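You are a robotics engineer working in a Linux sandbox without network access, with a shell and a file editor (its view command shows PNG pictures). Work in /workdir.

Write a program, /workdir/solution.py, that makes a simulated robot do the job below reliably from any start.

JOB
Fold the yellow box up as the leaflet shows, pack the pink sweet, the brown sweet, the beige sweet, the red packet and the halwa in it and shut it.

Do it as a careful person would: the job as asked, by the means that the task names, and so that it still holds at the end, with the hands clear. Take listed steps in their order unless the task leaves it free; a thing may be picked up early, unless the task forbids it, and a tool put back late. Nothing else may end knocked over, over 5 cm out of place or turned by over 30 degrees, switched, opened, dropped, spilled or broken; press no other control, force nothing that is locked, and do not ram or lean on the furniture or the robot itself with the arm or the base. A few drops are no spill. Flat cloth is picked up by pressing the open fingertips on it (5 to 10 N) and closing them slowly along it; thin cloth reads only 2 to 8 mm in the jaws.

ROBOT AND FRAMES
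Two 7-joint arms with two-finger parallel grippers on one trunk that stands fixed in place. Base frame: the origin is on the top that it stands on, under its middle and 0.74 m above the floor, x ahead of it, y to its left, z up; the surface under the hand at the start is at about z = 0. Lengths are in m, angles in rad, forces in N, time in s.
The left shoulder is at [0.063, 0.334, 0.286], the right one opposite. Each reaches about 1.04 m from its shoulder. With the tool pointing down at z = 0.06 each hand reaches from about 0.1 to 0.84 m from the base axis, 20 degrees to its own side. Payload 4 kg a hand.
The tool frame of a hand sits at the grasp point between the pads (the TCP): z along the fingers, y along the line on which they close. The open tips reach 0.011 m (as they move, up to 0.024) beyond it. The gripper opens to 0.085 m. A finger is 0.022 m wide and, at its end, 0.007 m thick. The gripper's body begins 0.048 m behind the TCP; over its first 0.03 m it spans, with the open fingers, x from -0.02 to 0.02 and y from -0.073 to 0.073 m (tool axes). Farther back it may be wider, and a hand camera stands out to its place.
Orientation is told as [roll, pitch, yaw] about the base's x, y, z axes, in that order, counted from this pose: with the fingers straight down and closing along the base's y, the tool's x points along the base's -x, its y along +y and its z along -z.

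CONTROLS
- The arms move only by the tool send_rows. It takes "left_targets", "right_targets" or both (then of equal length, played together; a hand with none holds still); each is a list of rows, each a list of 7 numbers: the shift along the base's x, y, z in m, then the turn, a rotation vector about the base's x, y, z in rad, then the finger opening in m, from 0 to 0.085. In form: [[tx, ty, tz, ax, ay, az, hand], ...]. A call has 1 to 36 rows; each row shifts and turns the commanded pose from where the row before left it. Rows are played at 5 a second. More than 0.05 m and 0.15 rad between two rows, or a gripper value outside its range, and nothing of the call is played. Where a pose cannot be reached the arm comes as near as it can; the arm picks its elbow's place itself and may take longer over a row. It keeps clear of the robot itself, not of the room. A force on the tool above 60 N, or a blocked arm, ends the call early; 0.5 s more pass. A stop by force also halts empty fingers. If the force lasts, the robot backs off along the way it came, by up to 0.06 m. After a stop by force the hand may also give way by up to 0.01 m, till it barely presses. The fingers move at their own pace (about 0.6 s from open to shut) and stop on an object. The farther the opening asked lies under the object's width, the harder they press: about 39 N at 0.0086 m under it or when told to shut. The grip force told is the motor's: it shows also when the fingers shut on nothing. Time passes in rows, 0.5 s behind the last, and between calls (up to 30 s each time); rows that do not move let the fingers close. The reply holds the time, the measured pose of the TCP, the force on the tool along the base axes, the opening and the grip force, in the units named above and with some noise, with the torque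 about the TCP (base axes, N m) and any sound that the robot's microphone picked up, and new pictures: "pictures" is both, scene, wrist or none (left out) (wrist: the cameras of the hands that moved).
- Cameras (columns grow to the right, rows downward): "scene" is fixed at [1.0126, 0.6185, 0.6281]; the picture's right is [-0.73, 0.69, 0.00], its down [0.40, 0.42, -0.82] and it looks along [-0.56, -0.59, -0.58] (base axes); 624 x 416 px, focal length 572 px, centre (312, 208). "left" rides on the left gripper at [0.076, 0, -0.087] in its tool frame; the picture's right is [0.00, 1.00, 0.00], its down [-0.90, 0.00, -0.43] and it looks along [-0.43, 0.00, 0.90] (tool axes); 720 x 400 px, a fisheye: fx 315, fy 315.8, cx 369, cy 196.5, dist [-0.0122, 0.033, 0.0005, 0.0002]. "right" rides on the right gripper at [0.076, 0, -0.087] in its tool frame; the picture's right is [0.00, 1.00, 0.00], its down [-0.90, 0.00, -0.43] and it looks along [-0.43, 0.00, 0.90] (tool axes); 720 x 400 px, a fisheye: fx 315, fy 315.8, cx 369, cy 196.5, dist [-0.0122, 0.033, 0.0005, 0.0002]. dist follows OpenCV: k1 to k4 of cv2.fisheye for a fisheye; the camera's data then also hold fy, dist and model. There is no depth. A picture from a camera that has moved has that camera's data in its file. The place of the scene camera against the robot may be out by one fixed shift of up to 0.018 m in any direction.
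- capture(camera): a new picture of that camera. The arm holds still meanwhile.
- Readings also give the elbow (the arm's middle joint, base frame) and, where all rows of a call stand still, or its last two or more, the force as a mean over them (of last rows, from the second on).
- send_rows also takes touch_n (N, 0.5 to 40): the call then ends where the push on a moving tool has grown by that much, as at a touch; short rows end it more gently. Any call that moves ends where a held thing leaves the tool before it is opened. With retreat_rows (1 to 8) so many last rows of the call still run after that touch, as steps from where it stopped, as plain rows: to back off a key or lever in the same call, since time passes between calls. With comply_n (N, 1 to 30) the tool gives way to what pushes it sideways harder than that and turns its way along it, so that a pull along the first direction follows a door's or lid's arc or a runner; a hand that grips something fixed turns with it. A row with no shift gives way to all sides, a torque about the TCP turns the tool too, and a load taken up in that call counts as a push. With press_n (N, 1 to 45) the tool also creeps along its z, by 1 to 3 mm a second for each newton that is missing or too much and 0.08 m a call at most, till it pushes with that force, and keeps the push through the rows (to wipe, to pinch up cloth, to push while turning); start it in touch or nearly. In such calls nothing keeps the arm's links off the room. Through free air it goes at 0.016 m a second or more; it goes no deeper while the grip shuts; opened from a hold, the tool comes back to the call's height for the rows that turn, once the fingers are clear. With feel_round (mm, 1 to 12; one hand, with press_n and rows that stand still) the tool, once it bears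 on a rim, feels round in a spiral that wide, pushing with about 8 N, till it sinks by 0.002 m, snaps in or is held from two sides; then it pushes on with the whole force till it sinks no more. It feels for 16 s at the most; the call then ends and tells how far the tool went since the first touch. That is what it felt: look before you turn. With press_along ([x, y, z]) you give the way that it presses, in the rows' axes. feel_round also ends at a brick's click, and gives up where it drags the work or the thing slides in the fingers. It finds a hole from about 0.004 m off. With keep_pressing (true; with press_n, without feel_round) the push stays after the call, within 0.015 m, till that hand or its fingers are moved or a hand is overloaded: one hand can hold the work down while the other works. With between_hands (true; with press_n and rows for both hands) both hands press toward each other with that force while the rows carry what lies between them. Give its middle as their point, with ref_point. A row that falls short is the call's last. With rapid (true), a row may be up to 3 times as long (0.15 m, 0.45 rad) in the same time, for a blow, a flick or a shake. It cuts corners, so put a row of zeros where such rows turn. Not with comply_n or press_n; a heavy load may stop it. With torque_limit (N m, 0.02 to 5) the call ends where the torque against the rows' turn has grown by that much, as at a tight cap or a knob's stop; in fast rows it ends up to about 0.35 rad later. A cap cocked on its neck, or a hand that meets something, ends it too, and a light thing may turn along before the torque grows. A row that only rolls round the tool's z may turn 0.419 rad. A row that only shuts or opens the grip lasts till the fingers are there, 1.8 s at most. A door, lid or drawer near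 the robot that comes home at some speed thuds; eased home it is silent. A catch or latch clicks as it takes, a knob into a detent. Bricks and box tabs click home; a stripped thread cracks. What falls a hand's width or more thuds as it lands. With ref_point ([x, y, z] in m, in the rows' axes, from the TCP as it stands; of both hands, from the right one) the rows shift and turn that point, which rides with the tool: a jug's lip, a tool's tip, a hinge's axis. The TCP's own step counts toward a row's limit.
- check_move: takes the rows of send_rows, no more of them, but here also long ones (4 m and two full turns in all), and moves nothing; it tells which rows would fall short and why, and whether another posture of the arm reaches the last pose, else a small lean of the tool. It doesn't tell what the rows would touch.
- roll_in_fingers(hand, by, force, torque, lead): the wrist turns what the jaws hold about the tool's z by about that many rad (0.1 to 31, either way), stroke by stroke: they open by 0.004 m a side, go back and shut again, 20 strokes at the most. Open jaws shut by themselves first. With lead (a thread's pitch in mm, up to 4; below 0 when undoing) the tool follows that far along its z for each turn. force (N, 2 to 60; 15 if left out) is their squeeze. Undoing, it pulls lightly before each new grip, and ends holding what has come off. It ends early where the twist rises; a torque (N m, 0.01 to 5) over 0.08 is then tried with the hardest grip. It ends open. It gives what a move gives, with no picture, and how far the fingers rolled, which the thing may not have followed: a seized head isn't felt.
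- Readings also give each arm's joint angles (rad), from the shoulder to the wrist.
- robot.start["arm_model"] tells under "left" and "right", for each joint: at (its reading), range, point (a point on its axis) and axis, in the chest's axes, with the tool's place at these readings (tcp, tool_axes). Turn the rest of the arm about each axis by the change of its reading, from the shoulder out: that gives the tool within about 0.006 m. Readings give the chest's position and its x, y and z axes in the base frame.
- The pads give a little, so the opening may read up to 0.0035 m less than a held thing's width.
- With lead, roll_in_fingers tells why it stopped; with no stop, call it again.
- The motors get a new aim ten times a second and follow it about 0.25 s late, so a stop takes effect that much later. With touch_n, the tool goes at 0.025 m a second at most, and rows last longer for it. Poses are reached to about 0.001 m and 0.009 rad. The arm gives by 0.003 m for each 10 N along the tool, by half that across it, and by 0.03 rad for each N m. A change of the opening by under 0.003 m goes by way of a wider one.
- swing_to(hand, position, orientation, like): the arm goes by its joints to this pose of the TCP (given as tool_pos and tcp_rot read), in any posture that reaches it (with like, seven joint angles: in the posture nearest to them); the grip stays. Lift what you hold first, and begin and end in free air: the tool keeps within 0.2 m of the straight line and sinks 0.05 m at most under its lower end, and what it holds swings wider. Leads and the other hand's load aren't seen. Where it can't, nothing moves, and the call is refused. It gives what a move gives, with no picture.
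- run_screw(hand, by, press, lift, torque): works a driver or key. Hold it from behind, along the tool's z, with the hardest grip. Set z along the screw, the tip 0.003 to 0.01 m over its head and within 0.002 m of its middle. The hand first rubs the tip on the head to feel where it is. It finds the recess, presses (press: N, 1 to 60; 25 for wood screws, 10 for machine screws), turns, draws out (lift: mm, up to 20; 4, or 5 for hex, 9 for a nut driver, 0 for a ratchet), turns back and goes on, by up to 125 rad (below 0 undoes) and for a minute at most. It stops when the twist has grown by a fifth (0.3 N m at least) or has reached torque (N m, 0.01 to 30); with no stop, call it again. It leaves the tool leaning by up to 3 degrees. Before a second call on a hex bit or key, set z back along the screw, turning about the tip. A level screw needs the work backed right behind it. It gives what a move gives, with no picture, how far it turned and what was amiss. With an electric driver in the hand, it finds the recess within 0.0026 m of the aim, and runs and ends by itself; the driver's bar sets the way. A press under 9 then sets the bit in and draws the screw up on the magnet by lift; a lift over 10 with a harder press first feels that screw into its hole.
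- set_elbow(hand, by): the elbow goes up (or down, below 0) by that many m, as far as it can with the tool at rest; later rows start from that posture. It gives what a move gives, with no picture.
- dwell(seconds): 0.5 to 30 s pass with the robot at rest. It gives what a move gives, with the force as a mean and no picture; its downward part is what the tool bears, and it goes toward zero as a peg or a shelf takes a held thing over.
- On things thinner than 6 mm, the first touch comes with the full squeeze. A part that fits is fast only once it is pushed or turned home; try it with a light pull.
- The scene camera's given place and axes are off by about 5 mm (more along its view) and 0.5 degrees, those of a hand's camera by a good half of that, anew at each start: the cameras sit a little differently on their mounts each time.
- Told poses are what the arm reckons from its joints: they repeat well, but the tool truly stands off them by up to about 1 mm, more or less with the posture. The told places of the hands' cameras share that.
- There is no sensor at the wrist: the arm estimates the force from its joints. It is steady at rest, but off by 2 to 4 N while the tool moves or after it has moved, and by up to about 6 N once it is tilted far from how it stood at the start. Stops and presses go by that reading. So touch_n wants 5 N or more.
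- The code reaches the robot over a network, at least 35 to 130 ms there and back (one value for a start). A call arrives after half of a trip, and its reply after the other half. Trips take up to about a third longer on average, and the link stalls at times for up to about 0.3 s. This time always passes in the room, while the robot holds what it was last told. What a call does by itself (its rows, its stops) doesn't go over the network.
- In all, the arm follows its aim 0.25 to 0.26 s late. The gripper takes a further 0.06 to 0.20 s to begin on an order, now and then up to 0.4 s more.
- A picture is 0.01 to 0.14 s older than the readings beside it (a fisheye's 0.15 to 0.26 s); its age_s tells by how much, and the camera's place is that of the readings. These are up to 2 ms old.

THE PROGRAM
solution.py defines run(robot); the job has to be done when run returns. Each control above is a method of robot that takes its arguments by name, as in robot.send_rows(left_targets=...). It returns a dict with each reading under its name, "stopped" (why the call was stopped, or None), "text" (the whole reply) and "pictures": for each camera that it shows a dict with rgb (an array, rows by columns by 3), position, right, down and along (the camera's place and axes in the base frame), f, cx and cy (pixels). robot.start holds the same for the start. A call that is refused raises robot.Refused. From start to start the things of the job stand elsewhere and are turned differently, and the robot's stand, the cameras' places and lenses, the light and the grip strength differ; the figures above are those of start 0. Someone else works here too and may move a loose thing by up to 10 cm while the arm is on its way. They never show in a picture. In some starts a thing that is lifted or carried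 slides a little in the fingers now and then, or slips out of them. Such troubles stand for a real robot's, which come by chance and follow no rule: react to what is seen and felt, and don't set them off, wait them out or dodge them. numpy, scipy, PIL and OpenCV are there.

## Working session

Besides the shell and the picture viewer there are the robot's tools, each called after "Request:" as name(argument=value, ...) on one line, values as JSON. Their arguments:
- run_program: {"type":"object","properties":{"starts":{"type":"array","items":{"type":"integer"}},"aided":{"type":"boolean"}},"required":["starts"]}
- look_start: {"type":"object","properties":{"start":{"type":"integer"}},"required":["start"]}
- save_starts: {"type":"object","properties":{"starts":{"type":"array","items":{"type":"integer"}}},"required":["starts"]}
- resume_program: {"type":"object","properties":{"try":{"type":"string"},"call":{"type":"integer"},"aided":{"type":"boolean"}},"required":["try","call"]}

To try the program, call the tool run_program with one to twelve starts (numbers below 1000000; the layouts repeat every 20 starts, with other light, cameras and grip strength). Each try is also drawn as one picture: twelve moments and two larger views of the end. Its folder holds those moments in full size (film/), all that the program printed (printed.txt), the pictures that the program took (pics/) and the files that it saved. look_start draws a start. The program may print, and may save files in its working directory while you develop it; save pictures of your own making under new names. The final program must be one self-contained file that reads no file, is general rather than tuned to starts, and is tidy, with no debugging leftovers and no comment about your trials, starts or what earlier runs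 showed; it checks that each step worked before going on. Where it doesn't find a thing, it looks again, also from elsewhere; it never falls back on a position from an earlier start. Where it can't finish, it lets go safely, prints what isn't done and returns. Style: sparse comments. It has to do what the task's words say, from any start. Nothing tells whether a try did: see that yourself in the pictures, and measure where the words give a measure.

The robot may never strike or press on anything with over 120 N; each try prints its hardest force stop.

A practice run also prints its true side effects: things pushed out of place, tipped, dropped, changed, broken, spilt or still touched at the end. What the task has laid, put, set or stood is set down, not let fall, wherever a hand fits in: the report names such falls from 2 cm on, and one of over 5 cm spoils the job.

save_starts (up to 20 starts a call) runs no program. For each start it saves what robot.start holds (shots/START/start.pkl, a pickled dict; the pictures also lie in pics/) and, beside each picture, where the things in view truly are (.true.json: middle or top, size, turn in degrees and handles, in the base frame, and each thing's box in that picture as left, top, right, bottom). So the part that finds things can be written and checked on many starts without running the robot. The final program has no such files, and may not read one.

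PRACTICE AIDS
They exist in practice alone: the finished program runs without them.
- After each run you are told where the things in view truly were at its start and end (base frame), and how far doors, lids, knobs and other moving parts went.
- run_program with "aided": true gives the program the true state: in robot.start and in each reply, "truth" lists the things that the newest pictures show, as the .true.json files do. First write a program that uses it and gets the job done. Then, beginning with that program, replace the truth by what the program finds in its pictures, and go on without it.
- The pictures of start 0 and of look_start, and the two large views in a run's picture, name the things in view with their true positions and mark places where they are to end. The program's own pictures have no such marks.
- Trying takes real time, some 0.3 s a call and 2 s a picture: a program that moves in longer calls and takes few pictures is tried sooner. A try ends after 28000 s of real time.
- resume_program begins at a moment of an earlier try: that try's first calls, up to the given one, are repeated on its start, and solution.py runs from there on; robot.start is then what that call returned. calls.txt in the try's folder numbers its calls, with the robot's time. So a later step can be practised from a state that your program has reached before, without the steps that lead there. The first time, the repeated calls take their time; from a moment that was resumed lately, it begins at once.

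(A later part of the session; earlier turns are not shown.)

```bash
cd /workdir && cat things.py lid.py
```

```text
def tone(rgb):
    """Lightness, redness and yellowness, on a scale on which the light only adds a constant."""
    return np.log(np.float32(rgb) + 20) @ np.float32([[0.4, 2, 0], [0.4, -2, 1.2], [0.4, 0, -1.2]])


def pattern(kind, yaw, step):
    """A thing's top as a small map of tones, and the weight of each cell."""
    cells = np.arange(-round(0.04 / step), round(0.04 / step) + 1) * step
    x, y = np.meshgrid(cells, cells)
    u, v = x * np.cos(yaw) + y * np.sin(yaw), y * np.cos(yaw) - x * np.sin(yaw)
    along, across = (abs(u), abs(v)) if kind.width > kind.length else (abs(v), abs(u))

    def inside(margin):
        return np.clip(0.5 + margin / 0.006, 0, 1)[..., None]

    long, short = max(kind[:2]) / 2, min(kind[:2]) / 2
    if long == short:
        weight, label = inside(long - 0.004 - np.hypot(u, v)), 0.3 * inside(0.001 - abs(np.hypot(u, v) - 0.02))
        text = inside(np.minimum(0.0155 - along, 0.0065 - across)) * [0.4, 0.48, 0.1]
    else:
        weight, label = inside(np.minimum(long - along, short - across) - 0.002), inside(long / 2 - along)
        text = inside(np.minimum(0.016 - along, 0.003 - across)) * [0.2, 0.3, 0.34]
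    return tone((kind.colour + label * np.subtract(LABEL, kind.colour)) * (1 - text)), np.float32(weight[..., 0] / weight.sum())


def match(sight, kind, centre, span, step, yaws):
    """Where, round a point at the height of its top, a thing's pattern fits best: the fit (up to 1), place and yaw."""
    fine, every = np.arange(-span - 0.04, span + 0.04, 0.001), np.s_[::round(step * 1000), ::round(step * 1000)]
    points = np.stack(np.meshgrid(centre[0] + fine, centre[1] + fine, centre[2]), -1)[:, :, 0]
    plan, points = tone(cv2.GaussianBlur(sight.at(sight.rgb, points), (0, 0), 1.8)[every]), points[every]
    margin, found = round(0.04 / step), []
    for yaw in yaws:
        tones, weight = pattern(kind, yaw, step)
        usual = np.tensordot(weight, tones)
        tones -= usual
        mean = cv2.filter2D(plan, -1, weight)
        shared = sum(cv2.filter2D(plan[..., c], -1, tones[..., c] * weight) for c in range(3))
        spread = cv2.filter2D((plan ** 2).sum(2), -1, weight) - (mean ** 2).sum(2) + np.tensordot(weight, tones ** 2).sum()
        cast = np.maximum(((mean - usual) ** 2 * [0.1, 0.5, 0.5]).sum(2) - 0.03, 0)
        fits = (2 * shared / (spread + cast))[margin:-margin, margin:-margin]
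        cell = np.unravel_index(fits.argmax(), fits.shape)
        found.append((fits[cell], points[cell[0] + margin, cell[1] + margin], yaw))
    return max(found, key=lambda entry: entry[0])


def has_text(sight, kind, top, yaw):
    along = turn(Z * yaw) @ (X if kind.width > kind.length else Y)
    lines = top + np.linspace(-0.014, 0.014, 29)[:, None] * along + np.outer([-0.011, 0, 0.011], np.cross(Z, along))[:, None]
    before, text, after = sight.at(sight.rgb, lines)[..., 1].mean(1)
    return text < 0.92 * min(before, after)


def spot(sight, name, centre, span, awaited=False, levels=(TRAY_Z, TRAY_Z + 0.02)):
    """Finds the named thing near a point under it. Its size in the picture tells on which level it lies."""
    def on_level(z):
        return camera + (top - camera) * (z + kind.height - camera[2]) / (top - camera)[2]

    kind, camera = ITEMS[name], sight.camera()[0]
    _, top, yaw = match(sight, kind, centre + Z * kind.height, span, 0.003, rad(range(0, 180, 12)))
    level = max(levels, key=lambda z: match(sight, kind, on_level(z - 0.003), 0.005, 0.001, [yaw])[0])
    fit, top, yaw = match(sight, kind, on_level(level), 0.005, 0.001, yaw + rad(range(-9, 10, 2)))
    rival = max(match(sight, other, top, 0.008, 0.002, [yaw, yaw + np.pi / 2])[0] for other in ITEMS.values() if other != kind)
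    spotted(sight, name, centre, span, fit, rival, *top[:2], yaw, level, has_text(sight, kind, top, yaw))
    plain = fit > max(0.7 if name == 'halwa' else 0.8, rival) and has_text(sight, kind, top, yaw)
    if plain or (awaited and fit > max(0.55, rival - 0.2)):
        return Frame(*top[:2], yaw, level)


class Eyes(BoxFinder):
    def __init__(self, robot):
        super().__init__()
        self.robot, self.mounts = robot, {camera: np.zeros(6) for camera in (*HANDS, 'scene')}

    def look(self, camera):
        return Sight(self.robot.capture(camera=camera)['pictures'][camera], self.mounts[camera])

    def calibrate(self, box, sights):
        """Learns from several views of the flat blank how the hands' cameras sit on their mounts."""
        state = self.refine(sights, box.state(), 0, (14, 6))
        box.adopt(self.refine(sights, state, 0, (8, 4, 3, 2), [self.mounts[hand] for hand in HANDS]))
        self.tolerance = 2.5


def ray(angle):
    return Z * np.sin(rad(angle)) - Y * np.cos(rad(angle))


def lid_hinge(wall):
    return np.array([0, -FRONT_Y, HINGE_Z]) + WALL * ray(wall)


def corner(box, point, force=(0, 0, 0)):
    return pressing('right', box.tool(point, SLANT, x=-0.011), box.axes @ force)


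def on_lid(box, wall, lid, radius, force=(0, 0, 0)):
    normal = -ray(wall + lid + 90)
    pose = against(box.tool(lid_hinge(wall) + radius * ray(wall + lid) + normal * CARD / 2, SLANT), box.axes @ normal)
    return pressing('right', pose, box.axes @ force)


def at_root(box, wall, force=0):
    point = lid_hinge(wall) + [0, -0.0015, np.interp(wall, [30, 60], [0.009, 0.003])]
    return corner(box, point, -force * ray(wall) + min(3, wall / 3) * ray(wall + 90))


def back_off(box):
    return [at_root(box, wall) for wall in (85, 70, 55, 40, 25)] + [corner(box, [0, -0.17, 0.03])]


def slope_of(box):
    return box.angle['back wall'] + box.angle['lid']


def crease_lid(arms, eyes, box):
    """Creases the flap only so far that its spring will hold the lid, and the wings till they stand by themselves."""
    def pin(x, force):
        hold(arms, 'left', box, (x, -0.185), attitude(-90, -8, 28), force)

    crease = Crease('right', box, (0, LID_END), -Y, TUCK, attitude(-270))
    arms.go('right', box.tool([-0.01, -0.31, 0.17], ALONG))
    pin(0, [0, -11, -45])
    inspect(arms, eyes, box, 'right', -0.31)
    for attempt in attempts(4, 'the flap takes no crease'):
        pin(0, [0, -11, -45])
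        arms.go('right', box.tool([0, -0.34, 0.1], crease.axes))
        lift(arms, crease, box.angle['flap'], 16 + attempt)
        fold_over(arms, crease, 97 + 3 * attempt, 7, 4)
        inspect(arms, eyes, box, 'right', -0.31, {'flap': 59})
        if box.angle['flap'] > 45:
            break
    for side, name in SIDES.items():
        panel, crease = name + ' wing', Crease('right', box, (side * WING_X, -0.222), side * X, TUCK, ALONG)
        for attempt in attempts(4, f'the {panel} does not stay up'):
            pin(-side * 0.045, [side * 11, 0, -45])
            arms.go('right', box.tool([side * 0.15, -0.28, 0.09], ALONG))
            lift(arms, crease, box.angle[panel], 15 + attempt)
            fold_over(arms, crease, 157 + 5 * attempt, 12, 6)
            inspect(arms, eyes, box, 'right', -0.29, {panel: 96})
            if box.angle[panel] > 91:
                break


def hold_front(arms, box, force):
    top = box.tool([0, 0.087, 0.0495], LEFT_HOLD)
    arms.go('left', *arms.over('left', top.shifted(Z * 0.004), 0.08), *between(top, pressing('left', top, box.axes @ force), 0.008))
    return top


def lift_lid(arms, box):
    """Takes the standing flap between the fingers and swings the lid up by it."""
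    flap = box.angle['flap']

    def pinch(lid, opening, off=0.0):
        point = lid_hinge(0) + LID * ray(lid) + (0.035 + off) * ray(lid + flap)
        return Pose(box.world(point), box.axes @ attitude(-180, 0, lid + flap - 90), opening)
    arms.go('right', pinch(0, 0.03, 0.05), pinch(0, 0.03), pinch(0, 0.03), pinch(0, 0))
    peek('pinched')
    arms.go('right', *[pinch(a, 0) for a in range(4, 57, 4)])
    peek('lifted')
    arms.go('right', pinch(40, 0), pinch(28, 0), pinch(24, 0.04), pinch(24, 0.04), pinch(24, 0.04, 0.04))


def lever_back(arms, box):
    """Stands the lid up, then lifts the back wall by a push at the lid's root."""
    hinge = lid_hinge(0)
    arms.go('right', corner(box, [0, -0.33, 0.13]), corner(box, [0, -0.33, 0.015]),
            *[corner(box, hinge + 0.138 * ray(a)) for a in range(6, 91, 6)])
    arms.go('right', corner(box, hinge + [0, -0.002, 0.02]), at_root(box, 0), step=0.02)
    arms.go('right', *[at_root(box, 0, force) for force in (5, 10, 13, 13)],
            *[at_root(box, wall, np.interp(wall, [25, 65], [13, 3])) for wall in range(4, 69, 4)])
    peek('back 68')
    arms.go('right', on_lid(box, 75, 50, 0.011), on_lid(box, 85, 50, 0.01), step=0.005)
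    arms.robot.dwell(seconds=4)
    peek('back up')
    arms.go('right', *back_off(box)[1:])


def raise_back(arms, eyes, box):
    for _ in attempts(3, 'the back wall does not stay up'):
        hold_front(arms, box, [0, -7, -35])
        if slope_of(box) < 10:
            lift_lid(arms, box)
        lever_back(arms, box)
        inspect(arms, eyes, box, 'left', 0.06, {'back wall': 42, 'lid': 43}, 0.2)
        if box.angle['back wall'] > 25:
            break


def lean_back(arms, eyes, box):
    """The right hand leans the back wall home, and pins the box by its top edge so that the left one is free."""
    for _ in attempts(3, 'the back wall does not come upright'):
        top = hold_front(arms, box, [0, -5, -25])
        arms.go('right', *back_off(box)[-1:], on_lid(box, 20, 30, 0.014), on_lid(box, 35, 35, 0.012))
        arms.go('right', on_lid(box, 50, 42, 0.012), on_lid(box, 70, 50, 0.011, 2 * ray(210)),
                on_lid(box, 90, 55, 0.008, 4 * ray(235)), step=0.005)
        arms.go('right', on_lid(box, 90, 65, 0.0, [0, 8, -18]), step=0.004)
        peek('firm')
        arms.go('left', top, top.shifted(box.axes @ [0, 0.01, 0.006]), top.shifted(box.axes @ [0, 0.05, 0.02]), step=0.012)
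        inspect(arms, eyes, box, 'left', 0.13, {'back wall': 89, 'lid': 66})
        if box.angle['back wall'] > 76 and slope_of(box) > 140:
            return
        arms.go('right', *back_off(box), step=0.012)


def lid_top(wall, slope, clear=0.0):
    return (lid_hinge(wall) + (LID - 0.022) * ray(slope) - (CARD / 2 + clear) * ray(slope + 90))[1:]


def on_flap(box, wall, slope, flap, push=0.0, clear=0.0):
    """One left finger on the lid and the other on the flap."""
    outer = lid_hinge(wall) + LID * ray(slope) + 0.022 * ray(slope + flap) - (CARD / 2 + clear) * ray(slope + flap + 90)
    return fork(box, 0, lid_top(wall, slope, clear), outer[1:], [0, -push, -push / 2])


def bend_flap(arms, eyes, box):
    """Bends the flap square to the lid; gives the way by which the left hand came."""
    lean_back(arms, eyes, box)
    stance = box.angle['back wall'], slope_of(box), box.angle['flap']
    near = on_flap(box, *stance, clear=0.012)
    way = [near.shifted(box.axes @ [0, 0.06, 0.03]), near.shifted(box.axes @ [0, 0.005, 0.02]), near]
    arms.go('left', *way)
    arms.go('left', on_flap(box, *stance), on_flap(box, 86, 158, 88, 2), step=0.004)
    return way


def turn_flap_in(arms, eyes, box):
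    """With the back wall up, the flap is folded in beside the wings; then the lid may spring open for packing."""
    way = bend_flap(arms, eyes, box)
    arms.robot.dwell(seconds=1)
    peek('square')
    arms.go('left', way[-1], *way[::-1], box.tool([0, 0.14, 0.17], ALONG))
    arms.go('right', *back_off(box), step=0.012)
    inspect(arms, eyes, box, 'left', 0.08, {'back wall': 45, 'lid': 44}, 0.2)
    if slope_of(box) > 110:
        raise Failed('the lid does not spring open')


def shut(arms, eyes, box):
    def lower(slope, lean, opening):
        return fork(box, 0, lid_top(89, slope), lid_top(89, slope) + opening * ray(180 + lean)[1:], -2 * Z)

    for attempt in attempts(4, 'the lid does not stay shut'):
        ajar = slope_of(box) < 168
        if ajar:
            bend_flap(arms, eyes, box)
            arms.go('left', on_flap(box, 87, 160, 108, 4), step=0.004)
            peek('bent')
            arms.go('left', on_flap(box, 87, 164, 108, 4), on_flap(box, 87, 168, 108, 4), step=0.004)
            peek('tucked')
            arms.go('left', lower(169, 25, 0.034), lower(170, 5, 0.034), step=0.004)
            arms.go('left', lower(174, 0, 0.034), step=0.004)
        else:
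            arms.go('left', lower(160, 0, 0.02))
        arms.go('left', lower(177, 0, 0.02), lower(180, 0, 0.001), step=0.004)
        arms.robot.dwell(seconds=2)
        peek('shut')
        arms.move(0.012, left=[lower(160, 0, 0.001), box.tool([0, 0.13, 0.13], ALONG)], right=back_off(box) if ajar else None)
        arms.robot.dwell(seconds=5)
        box.angle.update({'back wall': 45, 'lid': 47})
        inspect(arms, eyes, box, 'left', 0.13, {'back wall': 89, 'lid': 90, 'flap': 88})
        if slope_of(box) > 176.5 - attempt:
            break
```

```bash
cd /workdir && cat pack.py dev.py deveyes.py mock.py build.sh lg.sh t_rep.py t_bat.py
```

```text
OVERVIEWS = [(0.48, 0.3), (0.45, 0.48), (0.55, 0.12), (0.55, -0.02), (0.38, 0.36), (0.58, 0.4), (0.4, 0.62)]
GRIPS = [(0.022, 0), (0.007, 0), (0.007, 0.014), (0.007, -0.014)]
GRIP_HEIGHT, CARRY_Z = 0.0085, 0.072


def astride(item, height, opening, along=0.0):
    """The left fingers on both sides of a thing, leaning toward their camera."""
    return in_reach('left', item.tool([0, along, height], attitude(-90, 0, 8), opening))


class Packer:
    def __init__(self, arms, eyes, box):
        self.arms, self.eyes, self.box = arms, eyes, box
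        self.seen, self.packed = {}, []

    def place(self, name):
        return Frame(*self.box.world([*ITEMS[name].place, 0])[:2], self.box.yaw, CARD)

    def is_in(self, item):
        return bool(np.all(np.abs(self.box.local(item.origin)[:2]) < [0.078, 0.06]))

    def is_placed(self, name):
        item, place = self.seen[name], self.place(name)
        askew = name != 'halwa' and abs(wrap(2 * (item.yaw - place.yaw))) > rad(14)
        return np.all(np.abs(place.local(item.origin)) < 0.006) and not askew

    def facing(self, name, item):
        """Turns a thing's frame so that the wrist keeps clear of the shoulder, or near the box of the lid."""
        out = item.origin - SHOULDER['left']
        best = self.box.yaw if self.box.local(item.origin)[1] < 0.14 else np.arctan2(out[1], out[0]) - rad(70)
        return Frame(*item.origin[:2], best if name == 'halwa' else best + wrap(2 * (item.yaw - best)) / 2, item.origin[2])

    def travel(self, pose, **options):
        here = self.arms.aim['left']
        height = np.clip(max(pose.tip()[2], here.tip()[2]), CARRY_Z, 0.15)
        far = np.linalg.norm((pose.tip() - here.tip())[:2]) > 0.03
        return self.arms.go('left', *[in_reach('left', end.above(height)) for end in (here, pose) if far], pose, **options)

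    def look(self):
        self.arms.trim('left')
        return self.eyes.look('left')

    def look_at_box(self):
        sight, before = self.look(), self.box.state()
        self.eyes.follow(self.box, [sight], {}, (None, NEARBY))
        if np.all(np.abs(self.box.state() - before)[:3] < [0.006, 0.006, 0.05]):
            self.box.adopt(before)
        return sight

    def search(self, name):
        for x, y in OVERVIEWS:
            self.travel(in_reach('left', Pose([x, y, 0.28], attitude(-90), 0.085)))
            sight = self.look()
            for other in ITEMS:
                if other not in self.packed and other not in self.seen:
                    item = spot(sight, other, np.array([x, y, TRAY_Z]), 0.25)
                    if item:
                        self.seen[other] = self.facing(other, item)
            if name in self.seen:
                return
        raise Failed(f'the {name} is nowhere to be seen')

    def check(self, name, span):
        """Looks at a thing again from close by; tells whether it lies where it lay, or gives None if it is not seen."""
        item, sight = self.seen[name], self.look()
        now = spot(sight, name, item.origin, span) or spot(sight, name, item.origin, 0.008, True)
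        if now:
            self.seen[name] = now = self.facing(name, now)
            return bool(np.linalg.norm(now.origin - item.origin) < 0.012 and abs(now.yaw - item.yaw) < 0.5)

    def holds(self, name):
        return self.arms.reply['left_grasp_force'] > 2 and abs(self.arms.width('left') - ITEMS[name].width) < 0.005

    def let_go(self, opening):
        here = self.arms.aim['left']
        opened = Pose(here.tip() - here.axes[:, 2] * tip_length(opening), here.axes, opening)
        self.arms.go('left', opened, opened, opened.shifted(Z * 0.02), in_reach('left', opened.above(0.1)))

    def grasp(self, name, opening, along):
        arms, item = self.arms, self.seen[name]
        arms.go('left', astride(item, 0.03, opening, along))
        if not arms.go('left', astride(item, GRIP_HEIGHT, opening, along), step=0.005, touch_n=9):
            for squeeze in (0.0016, 0.0026):
                arms.go('left', *[astride(item, GRIP_HEIGHT, ITEMS[name].width - squeeze, along)] * 3)
                log('   grip', name, arms.width('left'), arms.reply['left_grasp_force'])
                if self.holds(name):
                    return True
        self.let_go(opening)

    def put_in(self, name, along):
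        """Carries the thing over the wall, allows for a slide in the fingers or a moved box, and sets it down."""
        arms, grip, place = self.arms, self.arms.aim['left'].opening, self.place(name)
        del self.seen[name]
        way = in_reach('left', arms.aim['left'].above(CARRY_Z)), astride(place, CARRY_Z - CARD, grip, along)
        if not arms.go('left', *way, step=0.03, again=-1) and self.holds(name):
            sight, under = self.look_at_box(), CARRY_Z - GRIP_HEIGHT
            held = spot(sight, name, place.world(Z * (under - CARD)), 0.025, True, [under])
            slid = place.local(held.origin)[1] + 0.002 if held else 0
            log('   shift', round(slid * 1000, 1))
            along -= slid * (abs(slid) > 0.006)
            self.seen[name] = place = self.place(name)
            arms.go('left', astride(place, CARRY_Z - CARD, grip, along), again=-1)
            arms.go('left', astride(place, GRIP_HEIGHT - 0.001, grip, along), step=0.005, touch_n=7, again=-1)
        self.let_go(ITEMS[name].width + 0.006)

    def pack(self, name):
        unseen = misses = carried = 0
        for _ in attempts(14, f'the {name} cannot be put in the box'):
            if name not in self.seen:
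                self.search(name)
            item = self.seen[name]
            room, along = GRIPS[max(misses % len(GRIPS), self.is_in(item))]
            opening = min(0.085, ITEMS[name].width + room)
            self.travel(astride(item, 0.096, opening).shifted(item.axes @ X * (0, 0.05, -0.05)[unseen % 3]))
            still = self.check(name, 0.12)
            if still is None:
                unseen += 1
                if unseen % 3 != 1:
                    del self.seen[name]
            elif self.is_placed(name) or (self.is_in(self.seen[name]) and misses + carried > 3):
                return self.packed.append(name)
            elif still:
                self.travel(astride(self.seen[name], 0.046, opening, along))
                still = self.check(name, 0.04)
                if (still or (still is None and misses > 0)) and self.grasp(name, opening, along):
                    self.put_in(name, along)
                    carried += 1
                elif still is not False:
                    misses += 1


def pack_all(arms, eyes, box):
    packer = Packer(arms, eyes, box)
    for name in ITEMS:
        packer.pack(name)
    packer.travel(astride(box, 0.15, 0.085, 0.015))
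    sight = packer.look_at_box()
    for name in ITEMS:
        item = spot(sight, name, packer.seen[name].origin, 0.012, True)
        if not (item and packer.is_in(item) and item.origin[2] < 0.01):
            packer.pack(name)


def get_ready(arms, eyes, box):
    ready, posture = Pose([0.5, 0.2, 0.27], attitude(-90), 0), [0.2, 0.5, 0, 1.5, 0, 1.2, -1.2]
    arms.move(left=[arms.aim['left'].opened(0)], right=[Pose([0.52, -0.2, 0.26], attitude(-180), 0)])
    try:
        arms.swing('left', ready, posture)
    except arms.robot.Refused:
        arms.go('left', Pose([0.5, 0.3, 0.33], attitude(-45), 0))
        arms.swing('left', ready, posture)


def withdraw(arms):
    """Sets down whatever is held, and takes both hands up out of the way."""
    for hand in HANDS:
        arms.resync(hand)
        width = arms.width(hand)
        if arms.reply[hand + '_grasp_force'] > 2 and width > 0.002:
            if width > 0.03:
                arms.go(hand, arms.aim[hand].shifted(Z * (GRIP_HEIGHT - arms.aim[hand].tip()[2])), step=0.005, touch_n=7, again=-1)
            arms.go(hand, *[arms.aim[hand].opened(min(0.085, width + 0.015))] * 2)
        arms.go(hand, *arms.rise(hand, 0.2))


STEPS = [('getting ready', get_ready), ('placing the blank', place_blank), ('raising the sides', raise_sides),
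         ('turning the ears in', turn_ears_in), ('rolling the front wall', fold_front), ('sliding the box to the tray', carry),
         ('creasing the lid', crease_lid), ('raising the back wall', raise_back), ('turning the flap in', turn_flap_in),
         ('packing', pack_all), ('shutting the lid', shut)]


def run(robot):
    arms, eyes, box = Arms(robot), Eyes(robot), Box()
    for i, (_, step) in enumerate(STEPS):
        try:
            step(arms, eyes, box)
        except (Failed, robot.Refused) as trouble:
            log('FAILED', trouble)
            print(f'Stopped: {trouble}. Not done:', ', '.join(name for name, _ in STEPS[i:]))
            break
    else:
        print('The box is folded, packed and shut.')
    withdraw(arms)
    log('real', time.time() - T0)
import time, sys, re, pickle
LOG=open('log.txt','w'); T0=time.time()
np.set_printoptions(precision=4,suppress=True,linewidth=200)
def log(*a):
    print(*a,file=LOG); LOG.flush()
CUR={'n':0}; TRUTH={}; TRUE_ITEMS={}
def trace(arms,paths,options):
    r=arms.reply; s=''
    for h in (HANDS if r['stopped'] else paths):
        m=arms.pose(h); a=arms.aim[h]; B=CUR.get('box') or Frame(0,0,0)
        s+=' %s%s e%.0f F%s w%.1f'%(h[0],(B.local(m.tip())*1000).round().astype(int),np.linalg.norm(m.pos-a.pos)*1000,(arms.force(h)@B.axes).round().astype(int),arms.width(h)*1000)
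    extra=[l for l in r['text'].split('\n') if not re.match(r'(left_|right_|chest|clock|left joints allow|right joints allow)',l)]
    log('  %.1f %s%s'%(r['clock'],[f.name for f in __import__('traceback').extract_stack() if f.name not in('go','move','insist','trace')][-1],s),' | '.join(e[:110] for e in extra))
def tname(p):
    return 'yellow box '+{'flap':'lid flap'}.get(p,p).replace('far','left').replace('near','right').replace(' wing',' lid wing')
def absorb(things):
    sweets=[t for t in things if t['name']=='sweet']
    for t in things:
        if t['name']!='sweet': TRUTH[t['name']]=t
        if t['name'] in ITEMS: TRUE_ITEMS[t['name']]=t
    for t in sweets:
        if t['size'][2]<0.019: TRUE_ITEMS['beige sweet']=t
    two=[t for t in sweets if t['size'][2]>=0.019]
    if len(two)==2: TRUE_ITEMS['pink sweet'],TRUE_ITEMS['brown sweet']=two
    elif two and 'pink sweet' in TRUE_ITEMS:
        TRUE_ITEMS[min(('pink sweet','brown sweet'),key=lambda n:np.linalg.norm(np.subtract(TRUE_ITEMS[n]['centre'],two[0]['centre'])))]=two[0]
    if 'yellow box' in TRUTH:
        b=TRUTH['yellow box']; CUR['box']=Frame(b['centre'][0],b['centre'][1],wrap(rad(b['yaw']+180)))
def true_angles():
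    return {p:TRUTH[tname(p)].get('now',0.) if tname(p) in TRUTH and p!='floor' else 0. for p in PANELS}
def short(p): return ''.join(w[0] for w in p.split()) if ' ' in p else p
def state(tag):
    if 'yellow box' not in TRUTH: return log('#',tag)
    b=TRUTH['yellow box']; A=true_angles(); old=CUR.get('said',{})
    log('#',tag,'(%.0f %.0f %.0f t%d)'%(b['centre'][0]*1000,b['centre'][1]*1000,deg(CUR['box'].yaw),b['tilt']),' '.join('%s=%.0f'%(''.join(w[0] for w in p.split()) if ' ' in p else p,a) for p,a in A.items() if abs(a-old.get(p,0))>=1.5))
    CUR['said']={p:(a if abs(a-old.get(p,0))>=1.5 else old.get(p,0)) for p,a in A.items()}
def is_mock(): return type(CUR['robot']).__name__=='Mock'
def peek(tag,camera='scene'):
    if is_mock() or 'truth' not in CUR['robot'].start: return
    o=CUR['robot'].capture(camera=camera); absorb(o.get('truth',[])); state(tag)
    if 'heard' in o.get('text',''): log('HEARD IN CAPTURE',o['text'][-100:])
def record(kind,pictures,**more):
    if is_mock(): return
    CUR['n']+=1; b=CUR.get('box')
    pickle.dump(dict(kind=kind,pictures=pictures,pose=b and (*b.origin[:2],b.yaw),angles=true_angles(),items=dict(TRUE_ITEMS),**more),open('obs%03d.pkl'%CUR['n'],'wb'))
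def joints(arms):
    log('   q',arms.reply['left_joint angles'],arms.reply['right_joint angles'])
def layout(robot):
    b=[t for t in robot.start['truth'] if t['name']=='yellow box'][0]
    return int(np.argmin(np.linalg.norm(np.array(LAYOUTS)-b['centre'][:2],axis=1)))
LAYOUTS=[[0.544, -0.019], [0.553, -0.084], [0.575, 0.099], [0.54, -0.046], [0.536, -0.065], [0.546, -0.129], [0.54, -0.089], [0.607, -0.142], [0.551, 0.004], [0.543, -0.017], [0.576, -0.124], [0.6, 0.009], [0.612, 0.002], [0.564, 0.013], [0.546, 0.046], [0.582, -0.095], [0.567, -0.145], [0.597, -0.001], [0.568, -0.037], [0.608, -0.094]]
def spotted(sight,name,centre,span,fit,rival,x,y,yaw,level,text):
    t=TRUE_ITEMS.get(name); e=''
    if t and 'truth' in CUR['robot'].start:
        c=t['centre']; d=turn(Z*-rad(t['yaw']))@[x-c[0],y-c[1],0]*1000
        e='err %.1f %.1f %.0f true (%.0f %.0f %.0f y%d t%d)'%(d[0],d[1],deg(wrap(2*(yaw-rad(t['yaw']+(0 if name=='red packet' else 90))))/2),*(np.array(c)*1000),t['yaw'],t['tilt'])
    log('# spot',name,'span',span,'%.2f/%.2f'%(fit,rival),'at %.0f %.0f %.0f%s'%(x*1000,y*1000,level*1000,'' if text else ' NOTEXT'),e)
    if CUR.get('saved') is not sight: record('item',[sight.picture],name=name,mount=sight.mount.copy(),centre=centre,span=span); CUR['saved']=sight
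PlainEyes=Eyes
class Eyes(PlainEyes):
    def __init__(self,robot):
        super().__init__(robot); CUR['robot']=robot; absorb(robot.start.get('truth',[]))
    def look(self,camera):
        o=self.robot.capture(camera=camera)
        if not is_mock(): absorb(o.get('truth',[]))
        return Sight(dict(o['pictures'][camera],name=camera),self.mounts[camera])
    def report(self,tag,box,expected=()):
        if 'truth' not in self.robot.start:
            CUR['box']=Frame(*box.origin[:2],box.yaw)
            return log('#',tag,'(%.0f %.0f %.1f)'%(*(box.origin[:2]*1000),deg(box.yaw)),' '.join('%s=%.0f'%(short(p),box.angle[p]) for p in expected))
        b=CUR['box']; A=true_angles()
        log('#',tag,'(%.0f %.0f %.0f) err (%.1f %.1f %.1f)'%(*(b.origin[:2]*1000),deg(b.yaw),*((box.origin-b.origin)[:2]*1000),deg(wrap(box.yaw-b.yaw))),' '.join('%s=%.0f/%.0f'%(short(p),box.angle[p],a) for p,a in A.items() if p in expected or abs(a-box.angle[p])>6))
    def calibrate(self,box,sights):
        if is_mock(): return
        record('calibrate',[s.picture for s in sights]); super().calibrate(box,sights); self.report('CAL',box); log('   mounts',*[np.r_[deg(m[:3]),m[3:]*1000].round(1) for m in self.mounts.values()])
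    def follow(self,box,sights,expected,*more):
        if is_mock():
            CUR['k']=CUR.get('k',0)+1; box.angle.update(expected)
            if CUR['k']<3: box.put(*CUR['box'].origin[:2],CUR['box'].yaw)
            return True
        record('follow',[s.picture for s in sights],expected=dict(expected),before=box.state(),mounts=[s.mount.copy() for s in sights],more=[[a and tuple(a) for a in m] for m in more])
        ok=super().follow(box,sights,expected,*more); self.report('LOOK%d%s'%(CUR['n'],'' if ok else ' LOST'),box,expected)
        return ok
plain_spot=spot
def spot(sight,name,centre,span,*more):
    if not is_mock(): return plain_spot(sight,name,centre,span,*more)
    if span<0.13: return Frame(*centre[:2],CUR.get('yaw',0) if centre[1]>0.1 else 0,centre[2])
    t=TRUE_ITEMS[name]; CUR['yaw']=rad(t['yaw']+90); return Frame(*t['centre'][:2],CUR['yaw'],TRAY_Z)
def resume(robot,source=None):
    """source: an earlier obs pickle that gives the mounts."""
    arms,eyes,box=Arms(robot),Eyes(robot),Box()
    if not is_mock():
        for c in ('scene','left','right'): eyes.look(c)
    for h in HANDS:
        if arms.width(h)<0.004: arms.aim[h].opening=0
        if arms.force(h)[2]>8:
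            arms.go(h,arms.aim[h].shifted(Z*0.03),arms.aim[h].shifted(Z*0.06)); arms.resync(h)
    eyes.tolerance=2.5 if source else 5
    if source:
        for h,m in zip(HANDS,source): eyes.mounts[h][:]=np.r_[rad(m[:3]),np.array(m[3:])/1000]
    b=CUR['box']; box.put(*b.origin[:2],b.yaw); box.angle.update(true_angles()); state('resumed')
    return arms,eyes,box
import sys, pickle, json, numpy as np, runpy, os
from scipy.spatial.transform import Rotation as R
class Refused(Exception): pass
class Mock:
    Refused=Refused
    def __init__(s,n):
        s.start=pickle.load(open(f'/workdir/shots/{n}/start.pkl','rb'))
        s.start['truth']=sum([json.load(open(f'/workdir/shots/{n}/pics/000_{c}.true.json'))['things'] for c in ('scene',)],[])
        s.st=dict(s.start); s.t=0; s.calls=0; s.pics=0; s.track=[]; s.names={}
    def reply(s,stop=None):
        s.calls+=1; s.st['clock']=s.t; s.st['stopped']=stop; s.st['text']='click, click' if s.names.get(s.calls-1)=='press' else ''; s.st['pictures']={}; return dict(s.st)
    def send_rows(s,left_targets=None,right_targets=None,**k):
        if left_targets and right_targets: assert len(left_targets)==len(right_targets)
        n=len(left_targets or right_targets); assert 1<=n<=36
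        for i in range(n):
            for h,rows in (('left',left_targets),('right',right_targets)):
                if not rows: continue
                r=rows[i]; json.dumps(r)
                assert np.linalg.norm(r[:3])<=0.05 and np.linalg.norm(r[3:6])<=0.15 and 0<=r[6]<=0.085,r
                s.st[h+'_tool_pos']=list(np.add(s.st[h+'_tool_pos'],r[:3]))
                s.st[h+'_tcp_rot']=list((R.from_rotvec(r[3:6])*R.from_euler('xyz',s.st[h+'_tcp_rot'])).as_euler('xyz'))
                s.st[h+'_grip_width']=r[6]; s.st[h+'_grasp_force']=5
            s.track.append((s.calls,{h:(s.st[h+'_tool_pos'],s.st[h+'_tcp_rot'],s.st[h+'_grip_width']) for h in('left','right')}))
        json.dumps(k); s.t+=0.2*n+0.6; import traceback; s.names[s.calls]=[f.name for f in traceback.extract_stack() if f.name not in('go','move','insist','send_rows')][-1]
        return s.reply()
    def swing_to(s,hand,position,orientation,like=None):
        s.st[hand+'_tool_pos']=position; s.st[hand+'_tcp_rot']=orientation; s.t+=4; return s.reply()
    def dwell(s,seconds): s.t+=seconds; return s.reply()
    def set_elbow(s,hand,by): return s.reply()
    def check_move(s,**k): return {'text':''}
    def capture(s,camera):
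        s.pics+=1; return {'pictures':{camera:s.start['pictures'][camera]},'truth':s.start['truth'],'text':'','stopped':None}
if __name__=='__main__':
    os.makedirs('/tmp/m',exist_ok=True); os.chdir('/tmp/m')
    m=Mock(int(sys.argv[1])); runpy.run_path('/workdir/solution.py')['run'](m); print('ok: t=%.0f calls=%d pics=%d'%(m.t,m.calls,m.pics))
    pickle.dump(m.track,open('/tmp/m/track.pkl','wb'))
    import shape; sys.path.insert(0,'/workdir')
    worst={}
    for call,st in m.track:
        l,r=st['left'],st['right']
        if np.linalg.norm(np.subtract(l[0],r[0]))<0.3:
            g=shape.gap(l,r)
            if g[0]<worst.get(call,(0.015,))[0]: worst[call]=g+(np.round(l[0],3),np.round(r[0],3))
    for c,g in worst.items(): print('call',c+1,m.names[c],'gap %.0f'%(g[0]*1000),*g[1:])
cat core.py model.py sight.py things.py dev.py deveyes.py fold.py lid.py pack.py $EXP > solution.py && python3 mock.py ${1:-3}
# compact log view: lg.sh run [from-pattern] [width]
sed -n "/${2:-.}/,\$p" runs/$1/log.txt | sed -E 's/ +/ /g; s/\[ /[/g; s/ w0\.0//g; s/; the commanded pose.*//; s/stopped in row/STOP/' | cut -c1-${3:-170}
import sys,glob,pickle,time
def log(*a): pass
exec(open('core.py').read()+open('model.py').read()+open('sight.py').read())
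def short(p): return ''.join(w[0] for w in p.split()) if ' ' in p else p
F=BoxFinder(); F.tolerance=2.5
def load(f):
    o=pickle.load(open(f,'rb'))
    if o['kind']!='follow': return None,None
    return o,[Sight(p,m) for p,m in zip(o['pictures'],o['mounts'])]
def pix(s,rays):
    l=s.picture; x,y,z=rays.T; r=np.hypot(x,y)+1e-9; a=np.arctan2(r,z)
    b=a*np.polyval([*l['dist'][::-1],1],a**2) if l.get('model')=='fisheye' else np.tan(a)
    return np.c_[l['cx']+s.f*b*x/r,l['cy']+l.get('fy',s.f)*b*y/r]
def draw(s,state):
    im=cv2.resize(s.picture['rgb'][:,:,::-1].copy(),None,fx=1.5,fy=1.5); e=F.edges(s,state,2.5)
    for p,k in zip(pix(s,e.rays),e.strength): cv2.circle(im,tuple(np.int32(p*1.5)),2,(0,255,0) if k>0.3 else (0,0,255),-1)
    return im
def replay(f,shift=(0,0,0)):
    o,S=load(f)
    if not o: return
    box=Box(); st=o['before'].copy(); st[:3]+=shift; box.adopt(st)
    ok=F.follow(box,S,o['expected'],(None,NEARBY))
    d=(box.state()[:3]-o['pose'])*[1000,1000,deg(1)]
    return o,S,box,ok,d,F.score(S,box.state(),2.5)
if __name__=='__main__':
    ims=[]
    for f in sys.argv[1:]:
        o,S,box,ok,d,sc=replay(f)
        print(f,ok,np.round(sc,2),d.round(1),' '.join('%s=%.0f/%.0f'%(short(p),box.angle[p],a) for p,a in o['angles'].items() if p in o['expected'] or abs(a-box.angle[p])>4))
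        ims.append(draw(S[0],box.state()))
    cv2.imwrite('v/a.png',np.vstack(ims))
import os; os.environ['OMP_NUM_THREADS']=os.environ['OPENBLAS_NUM_THREADS']='1'
import t_rep; from t_rep import *
from multiprocessing import Pool
cv2.setNumThreads(1)
def job(a):
    f,k,miss=a; t_rep.MISS=miss
    rng=np.random.default_rng(hash((len(f),k,int(f[-7:-4])))%2**31)
    r=replay(f,rng.normal(0,1,3)*[0.003,0.003,0.015]*(k>0))
    if not r: return
    o,S,box,ok,d,sc=r
    bad=['%s=%.0f/%.0f'%(short(p),box.angle[p],a) for p,a in o['angles'].items() if p in o['expected'] and abs(a-box.angle[p])>6 and not (p.endswith('back ear') and a<0)]
    return f,k,ok,d,sc[1],bad
if __name__=='__main__':
    fs=[f for f in sorted(sum([glob.glob(f'runs/{p}/obs*.pkl') for p in sys.argv[2:]],[]))]
    fs=[f for f in fs if (o:=pickle.load(open(f,'rb')))['kind']=='follow' and np.abs(o['mounts'][0]).sum()>0]
    for miss in map(float,sys.argv[1].split(',')):
        with Pool(4) as P: R=[r for r in P.map(job,[(f,k,miss) for f in fs for k in range(2)]) if r]
        D=np.array([r[3] for r in R if r[2]]); print('MISS',miss,len(R),'mean',D.mean(0).round(2),'sd',D.std(0).round(2),'min share',min(r[4] for r in R).round(2))
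        for f,k,ok,d,sh,bad in R:
            if not ok or bad or np.abs(d[:2]).max()>4.5: print('  ',f[5:-4],k,ok,d.round(1),round(sh,2),*bad)
```

```bash
cd /workdir && mkdir -p old/v040 && cp core.py model.py sight.py things.py fold.py lid.py pack.py old/v040/ && sh lg.sh 040_start40 'LOOK11' 190 | head -70
```

```text
# LOOK11 (579 -142 1) err (0.7 -1.4 0.6) wt=0/9 iw=84/83
 215.5 prise l[-1 153 47] e51 F[-1 1 3] r[5 -19 9] e26 F[0 -2 3] stops so far: 1, the hardest at 60 N | STOP 7 (left hand): the force on the tool passed its limit at 60 N (the readings are f
 219.1 prise l[-4 117 38] e1 F[-1 2 -1] stops so far: 1, the hardest at 60 N
 220.7 prise l[0 131 46] e47 F[-1 -1 3] r[5 -18 9] e1 F[1 0 3] stops so far: 2, the hardest at 60 N | STOP 3 (left hand): the arm was blocked
# prised (579 -122 1 t0) wt=6 iw=96
 224.8 raise_front l[0 67 44] e2 F[-1 0 -1] stops so far: 2, the hardest at 60 N
# over (579 -122 1 t0) iw=85
 231.8 raise_front l[-1 140 30] e2 F[-1 -2 -1] stops so far: 2, the hardest at 60 N
 235.5 inspect l[-11 149 168] e2 F[1 -1 0] stops so far: 2, the hardest at 60 N
 follow None 0.95
# LOOK12 (579 -121 1) err (-2.0 -2.8 -0.4) fw=3/-0 iw=68/85
 241.4 prise l[-1 134 2] e5 F[0 5 7] stops so far: 2, the hardest at 60 N
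 244.8 prise l[-5 117 36] e2 F[0 1 -2] stops so far: 2, the hardest at 60 N
 246.0 prise l[-1 155 3] e2 F[1 1 1] stops so far: 2, the hardest at 60 N
# prised (582 -140 0 t0) wt=-0 iw=0
 250.6 raise_front l[-7 106 45] e1 F[0 1 0] stops so far: 2, the hardest at 60 N
# over (582 -140 0 t0) wt=3 iw=26
 257.5 raise_front l[-7 179 32] e1 F[0 1 -1] stops so far: 2, the hardest at 60 N
 261.4 inspect l[-16 187 170] e1 F[-1 -1 -2] stops so far: 2, the hardest at 60 N
 follow None 0.78
# LOOK13 (582 -140 0) err (-1.0 -1.6 0.5) fw=99/-0 iw=86/26
 264.7 hold r[-1 -20 8] e24 F[0 -7 39] stops so far: 2, the hardest at 60 N
 265.4 roll_front r[-1 -20 8] e24 F[1 -7 37] stops so far: 2, the hardest at 60 N
 267.8 roll_front l[38 94 40] e2 F[-1 0 1] w76.0 stops so far: 2, the hardest at 60 N
 270.7 roll_front l[38 50 54] e0 F[-1 0 0] w76.3 stops so far: 2, the hardest at 60 N
# rolled (582 -140 0 t0) fs=89 ffe=91
 272.8 roll_front l[38 56 42] e1 F[0 -1 0] w53.6 stops so far: 2, the hardest at 60 N
# rolled (582 -140 0 t0) 
 273.8 roll_front l[38 58 35] e2 F[-1 0 0] w46.4 stops so far: 2, the hardest at 60 N
# rolled (582 -140 0 t0) 
 275.0 roll_front l[38 61 28] e1 F[0 -1 -1] w36.8 stops so far: 2, the hardest at 60 N
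# rolled (582 -140 0 t0) fs=86
 276.0 roll_front l[38 67 22] e1 F[-1 0 1] w26.4 stops so far: 2, the hardest at 60 N
# rolled (582 -140 0 t0) ffe=89
 277.2 roll_front l[38 72 18] e1 F[-1 -1 0] w17.7 stops so far: 2, the hardest at 60 N
# rolled (582 -140 0 t0) 
 279.0 latch_front l[38 77 20] e1 F[0 -1 -1] w7.5 stops so far: 2, the hardest at 60 N
# squeezed (582 -140 0 t0) 
 281.7 latch_front r[-75 -22 81] e2 F[1 0 -1] stops so far: 2, the hardest at 60 N
 283.5 latch_front r[-76 75 62] e1 F[3 0 0] stops so far: 2, the hardest at 60 N
 286.1 press r[-77 70 48] e7 F[2 2 10] stops so far: 2, the hardest at 60 N
 288.0 press r[-77 70 47] e16 F[1 5 23] stops so far: 2, the hardest at 60 N
 289.7 latch_front l[38 77 9] e1 F[0 0 1] w7.5 stops so far: 2, the hardest at 60 N
 291.3 press r[-77 70 47] e19 F[1 6 26] stops so far: 2, the hardest at 60 N
 292.6 latch_front l[38 77 19] e1 F[0 1 0] w49.9 stops so far: 2, the hardest at 60 N
 293.5 latch_front l[38 77 74] e1 F[-1 -1 -2] w49.9 stops so far: 2, the hardest at 60 N
# left off (581 -140 0 t0) ffe=83
 294.9 latch_front l[49 77 56] e1 F[-1 -1 -2] stops so far: 2, the hardest at 60 N
 296.4 press r[-76 70 47] e18 F[0 4 26] stops so far: 2, the hardest at 60 N
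 298.7 press l[47 75 42] e2 F[0 -1 -1] stops so far: 2, the hardest at 60 N
 300.6 press l[42 74 36] e2 F[-4 1 3] stops so far: 2, the hardest at 60 N
 302.6 press l[42 73 36] e9 F[-5 3 12] stops so far: 2, the hardest at 60 N
 303.8 latch_front l[42 74 80] e1 F[-1 0 -2] stops so far: 2, the hardest at 60 N
 306.5 latch_front r[-95 -16 97] e2 F[0 -1 0] stops so far: 2, the hardest at 60 N
 310.1 fold_front r[-98 -163 102] e3 F[0 1 1] stops so far: 2, the hardest at 60 N
 311.8 inspect l[-10 39 169] e2 F[-1 -1 -1] stops so far: 2, the hardest at 60 N
 follow None 0.9
# LOOK14 (581 -141 0) err (-1.0 -1.3 0.5) fw=106/0 wt=-0/3 iw=86/26
 317.4 hold r[-1 -21 8] e24 F[-2 -9 39] stops so far: 2, the hardest at 60 N
 318.1 roll_front r[-1 -21 8] e24 F[1 -7 35] stops so far: 2, the hardest at 60 N
 320.3 roll_front l[38 95 39] e2 F[-1 0 1] w76.0 stops so far: 2, the hardest at 60 N
 323.2 roll_front l[38 50 53] e1 F[-1 1 0] w76.0 stops so far: 2, the hardest at 60 N
# rolled (581 -140 0 t0) fs=90 ffe=92 nfe=81
 324.5 roll_front l[39 55 43] e1 F[0 -1 1] w53.6 stops so far: 2, the hardest at 60 N
# rolled (581 -140 0 t0) 
 325.5 roll_front l[38 57 35] e2 F[-1 0 2] w46.4 stops so far: 2, the hardest at 60 N
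# rolled (581 -140 0 t0) 
 326.7 roll_front l[38 60 28] e1 F[-1 1 1] w37.7 stops so far: 2, the hardest at 60 N
# rolled (581 -140 0 t0) fs=88
 327.7 roll_front l[39 67 23] e2 F[0 -1 0] w26.4 stops so far: 2, the hardest at 60 N
```

```bash
cd /workdir && sh lg.sh 040_start47 'LOOK10' 190 | head -50
```

```text
# LOOK10 (579 -152 1) err (1.4 -1.1 0.6) iw=44/43
 206.3 hold r[2 -22 8] e25 F[-1 -5 39] 
 209.0 raise_front l[49 203 4] e1 F[0 0 -1] 
 214.2 fold_over l[48 112 22] e2 F[0 4 -1] 
# over (579 -153 1 t0) fw=2 wt=9 iw=143
 222.5 fold_over l[48 162 74] e3 F[0 1 -1] 
 224.6 inspect l[29 139 129] e2 F[0 1 -1] 
 follow None 0.93
# LOOK11 (579 -152 1) err (0.6 -1.7 0.6) wt=0/9 iw=85/83
 228.3 prise l[-1 147 8] e16 F[-7 25 19] 
 231.7 prise l[-5 117 38] e1 F[2 3 0] 
 233.1 prise l[-1 140 46] e44 F[-1 2 3] r[2 -22 9] e26 F[-1 3 5] stops so far: 1, the hardest at 62 N | STOP 3 (left hand): the force on the tool passed its limit at 62 N (the readings are f
# prised (579 -152 1 t0) fw=-0 wt=-0 iw=85
 237.9 raise_front l[0 87 45] e1 F[0 0 -2] stops so far: 1, the hardest at 62 N
# over (581 -119 1 t0) wt=8
 244.9 raise_front l[-4 128 31] e1 F[0 0 -2] stops so far: 1, the hardest at 62 N
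 248.8 inspect l[-13 136 170] e1 F[1 1 -3] stops so far: 1, the hardest at 62 N
 follow None 0.78
# LOOK12 (581 -119 1) err (0.8 -3.2 0.2) fw=92/0 wt=0/8 iw=91/75
 252.0 hold r[0 -22 8] e24 F[-4 -6 43] stops so far: 1, the hardest at 62 N
 252.8 roll_front r[0 -22 8] e24 F[-1 -5 39] stops so far: 1, the hardest at 62 N
 254.9 roll_front l[40 92 42] e1 F[1 4 2] w77.5 stops so far: 1, the hardest at 62 N
 257.9 roll_front l[39 47 54] e1 F[1 2 1] w75.6 stops so far: 1, the hardest at 62 N
# rolled (581 -119 1 t0) iw=110 fs=88 ffe=94
 259.1 roll_front l[40 54 44] e1 F[1 2 3] w53.9 stops so far: 1, the hardest at 62 N
# rolled (581 -119 1 t0) iw=104
 260.3 roll_front l[39 53 35] e1 F[1 1 -2] w45.9 stops so far: 1, the hardest at 62 N
# rolled (581 -119 1 t0) iw=86
 262.1 roll_front l[40 58 28] e1 F[1 1 -2] w36.9 stops so far: 1, the hardest at 62 N
# rolled (581 -119 1 t0) 
 263.1 roll_front l[41 65 23] e0 F[0 2 -2] w26.7 stops so far: 1, the hardest at 62 N
# rolled (581 -119 1 t0) fs=87 ffe=91
 264.9 roll_front l[40 70 19] e1 F[2 1 -1] w17.7 stops so far: 1, the hardest at 62 N
# rolled (581 -119 1 t0) 
 266.1 latch_front l[40 75 20] e0 F[1 1 -2] w7.7 stops so far: 1, the hardest at 62 N
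# squeezed (581 -119 1 t0) 
 268.7 latch_front r[-73 -25 83] e3 F[0 -1 -1] stops so far: 1, the hardest at 62 N
 270.1 latch_front r[-76 75 60] e2 F[-2 0 -1] stops so far: 1, the hardest at 62 N
 272.6 press r[-75 70 48] e8 F[2 5 10] stops so far: 1, the hardest at 62 N
 274.6 press r[-75 70 47] e17 F[1 6 22] stops so far: 1, the hardest at 62 N
 276.4 latch_front l[40 76 10] e1 F[1 1 -1] w7.7 stops so far: 1, the hardest at 62 N
 277.9 press r[-75 70 47] e20 F[1 7 26] stops so far: 1, the hardest at 62 N
 279.2 latch_front l[40 75 19] e1 F[0 0 -2] w49.9 stops so far: 1, the hardest at 62 N
 280.3 latch_front l[40 75 75] e0 F[0 0 -2] w49.9 stops so far: 1, the hardest at 62 N
# left off (580 -120 1 t0) ffe=81 ns=92 nfe=82
 281.7 latch_front l[52 75 58] e1 F[-1 1 -2] stops so far: 1, the hardest at 62 N
 283.2 press r[-74 71 47] e19 F[0 7 26] stops so far: 1, the hardest at 62 N
 285.4 press l[48 75 44] e1 F[1 1 -1] stops so far: 1, the hardest at 62 N
 287.4 press l[43 72 37] e3 F[-2 1 3] stops so far: 1, the hardest at 62 N
 289.3 press l[43 72 36] e9 F[-2 3 11] stops so far: 1, the hardest at 62 N
```

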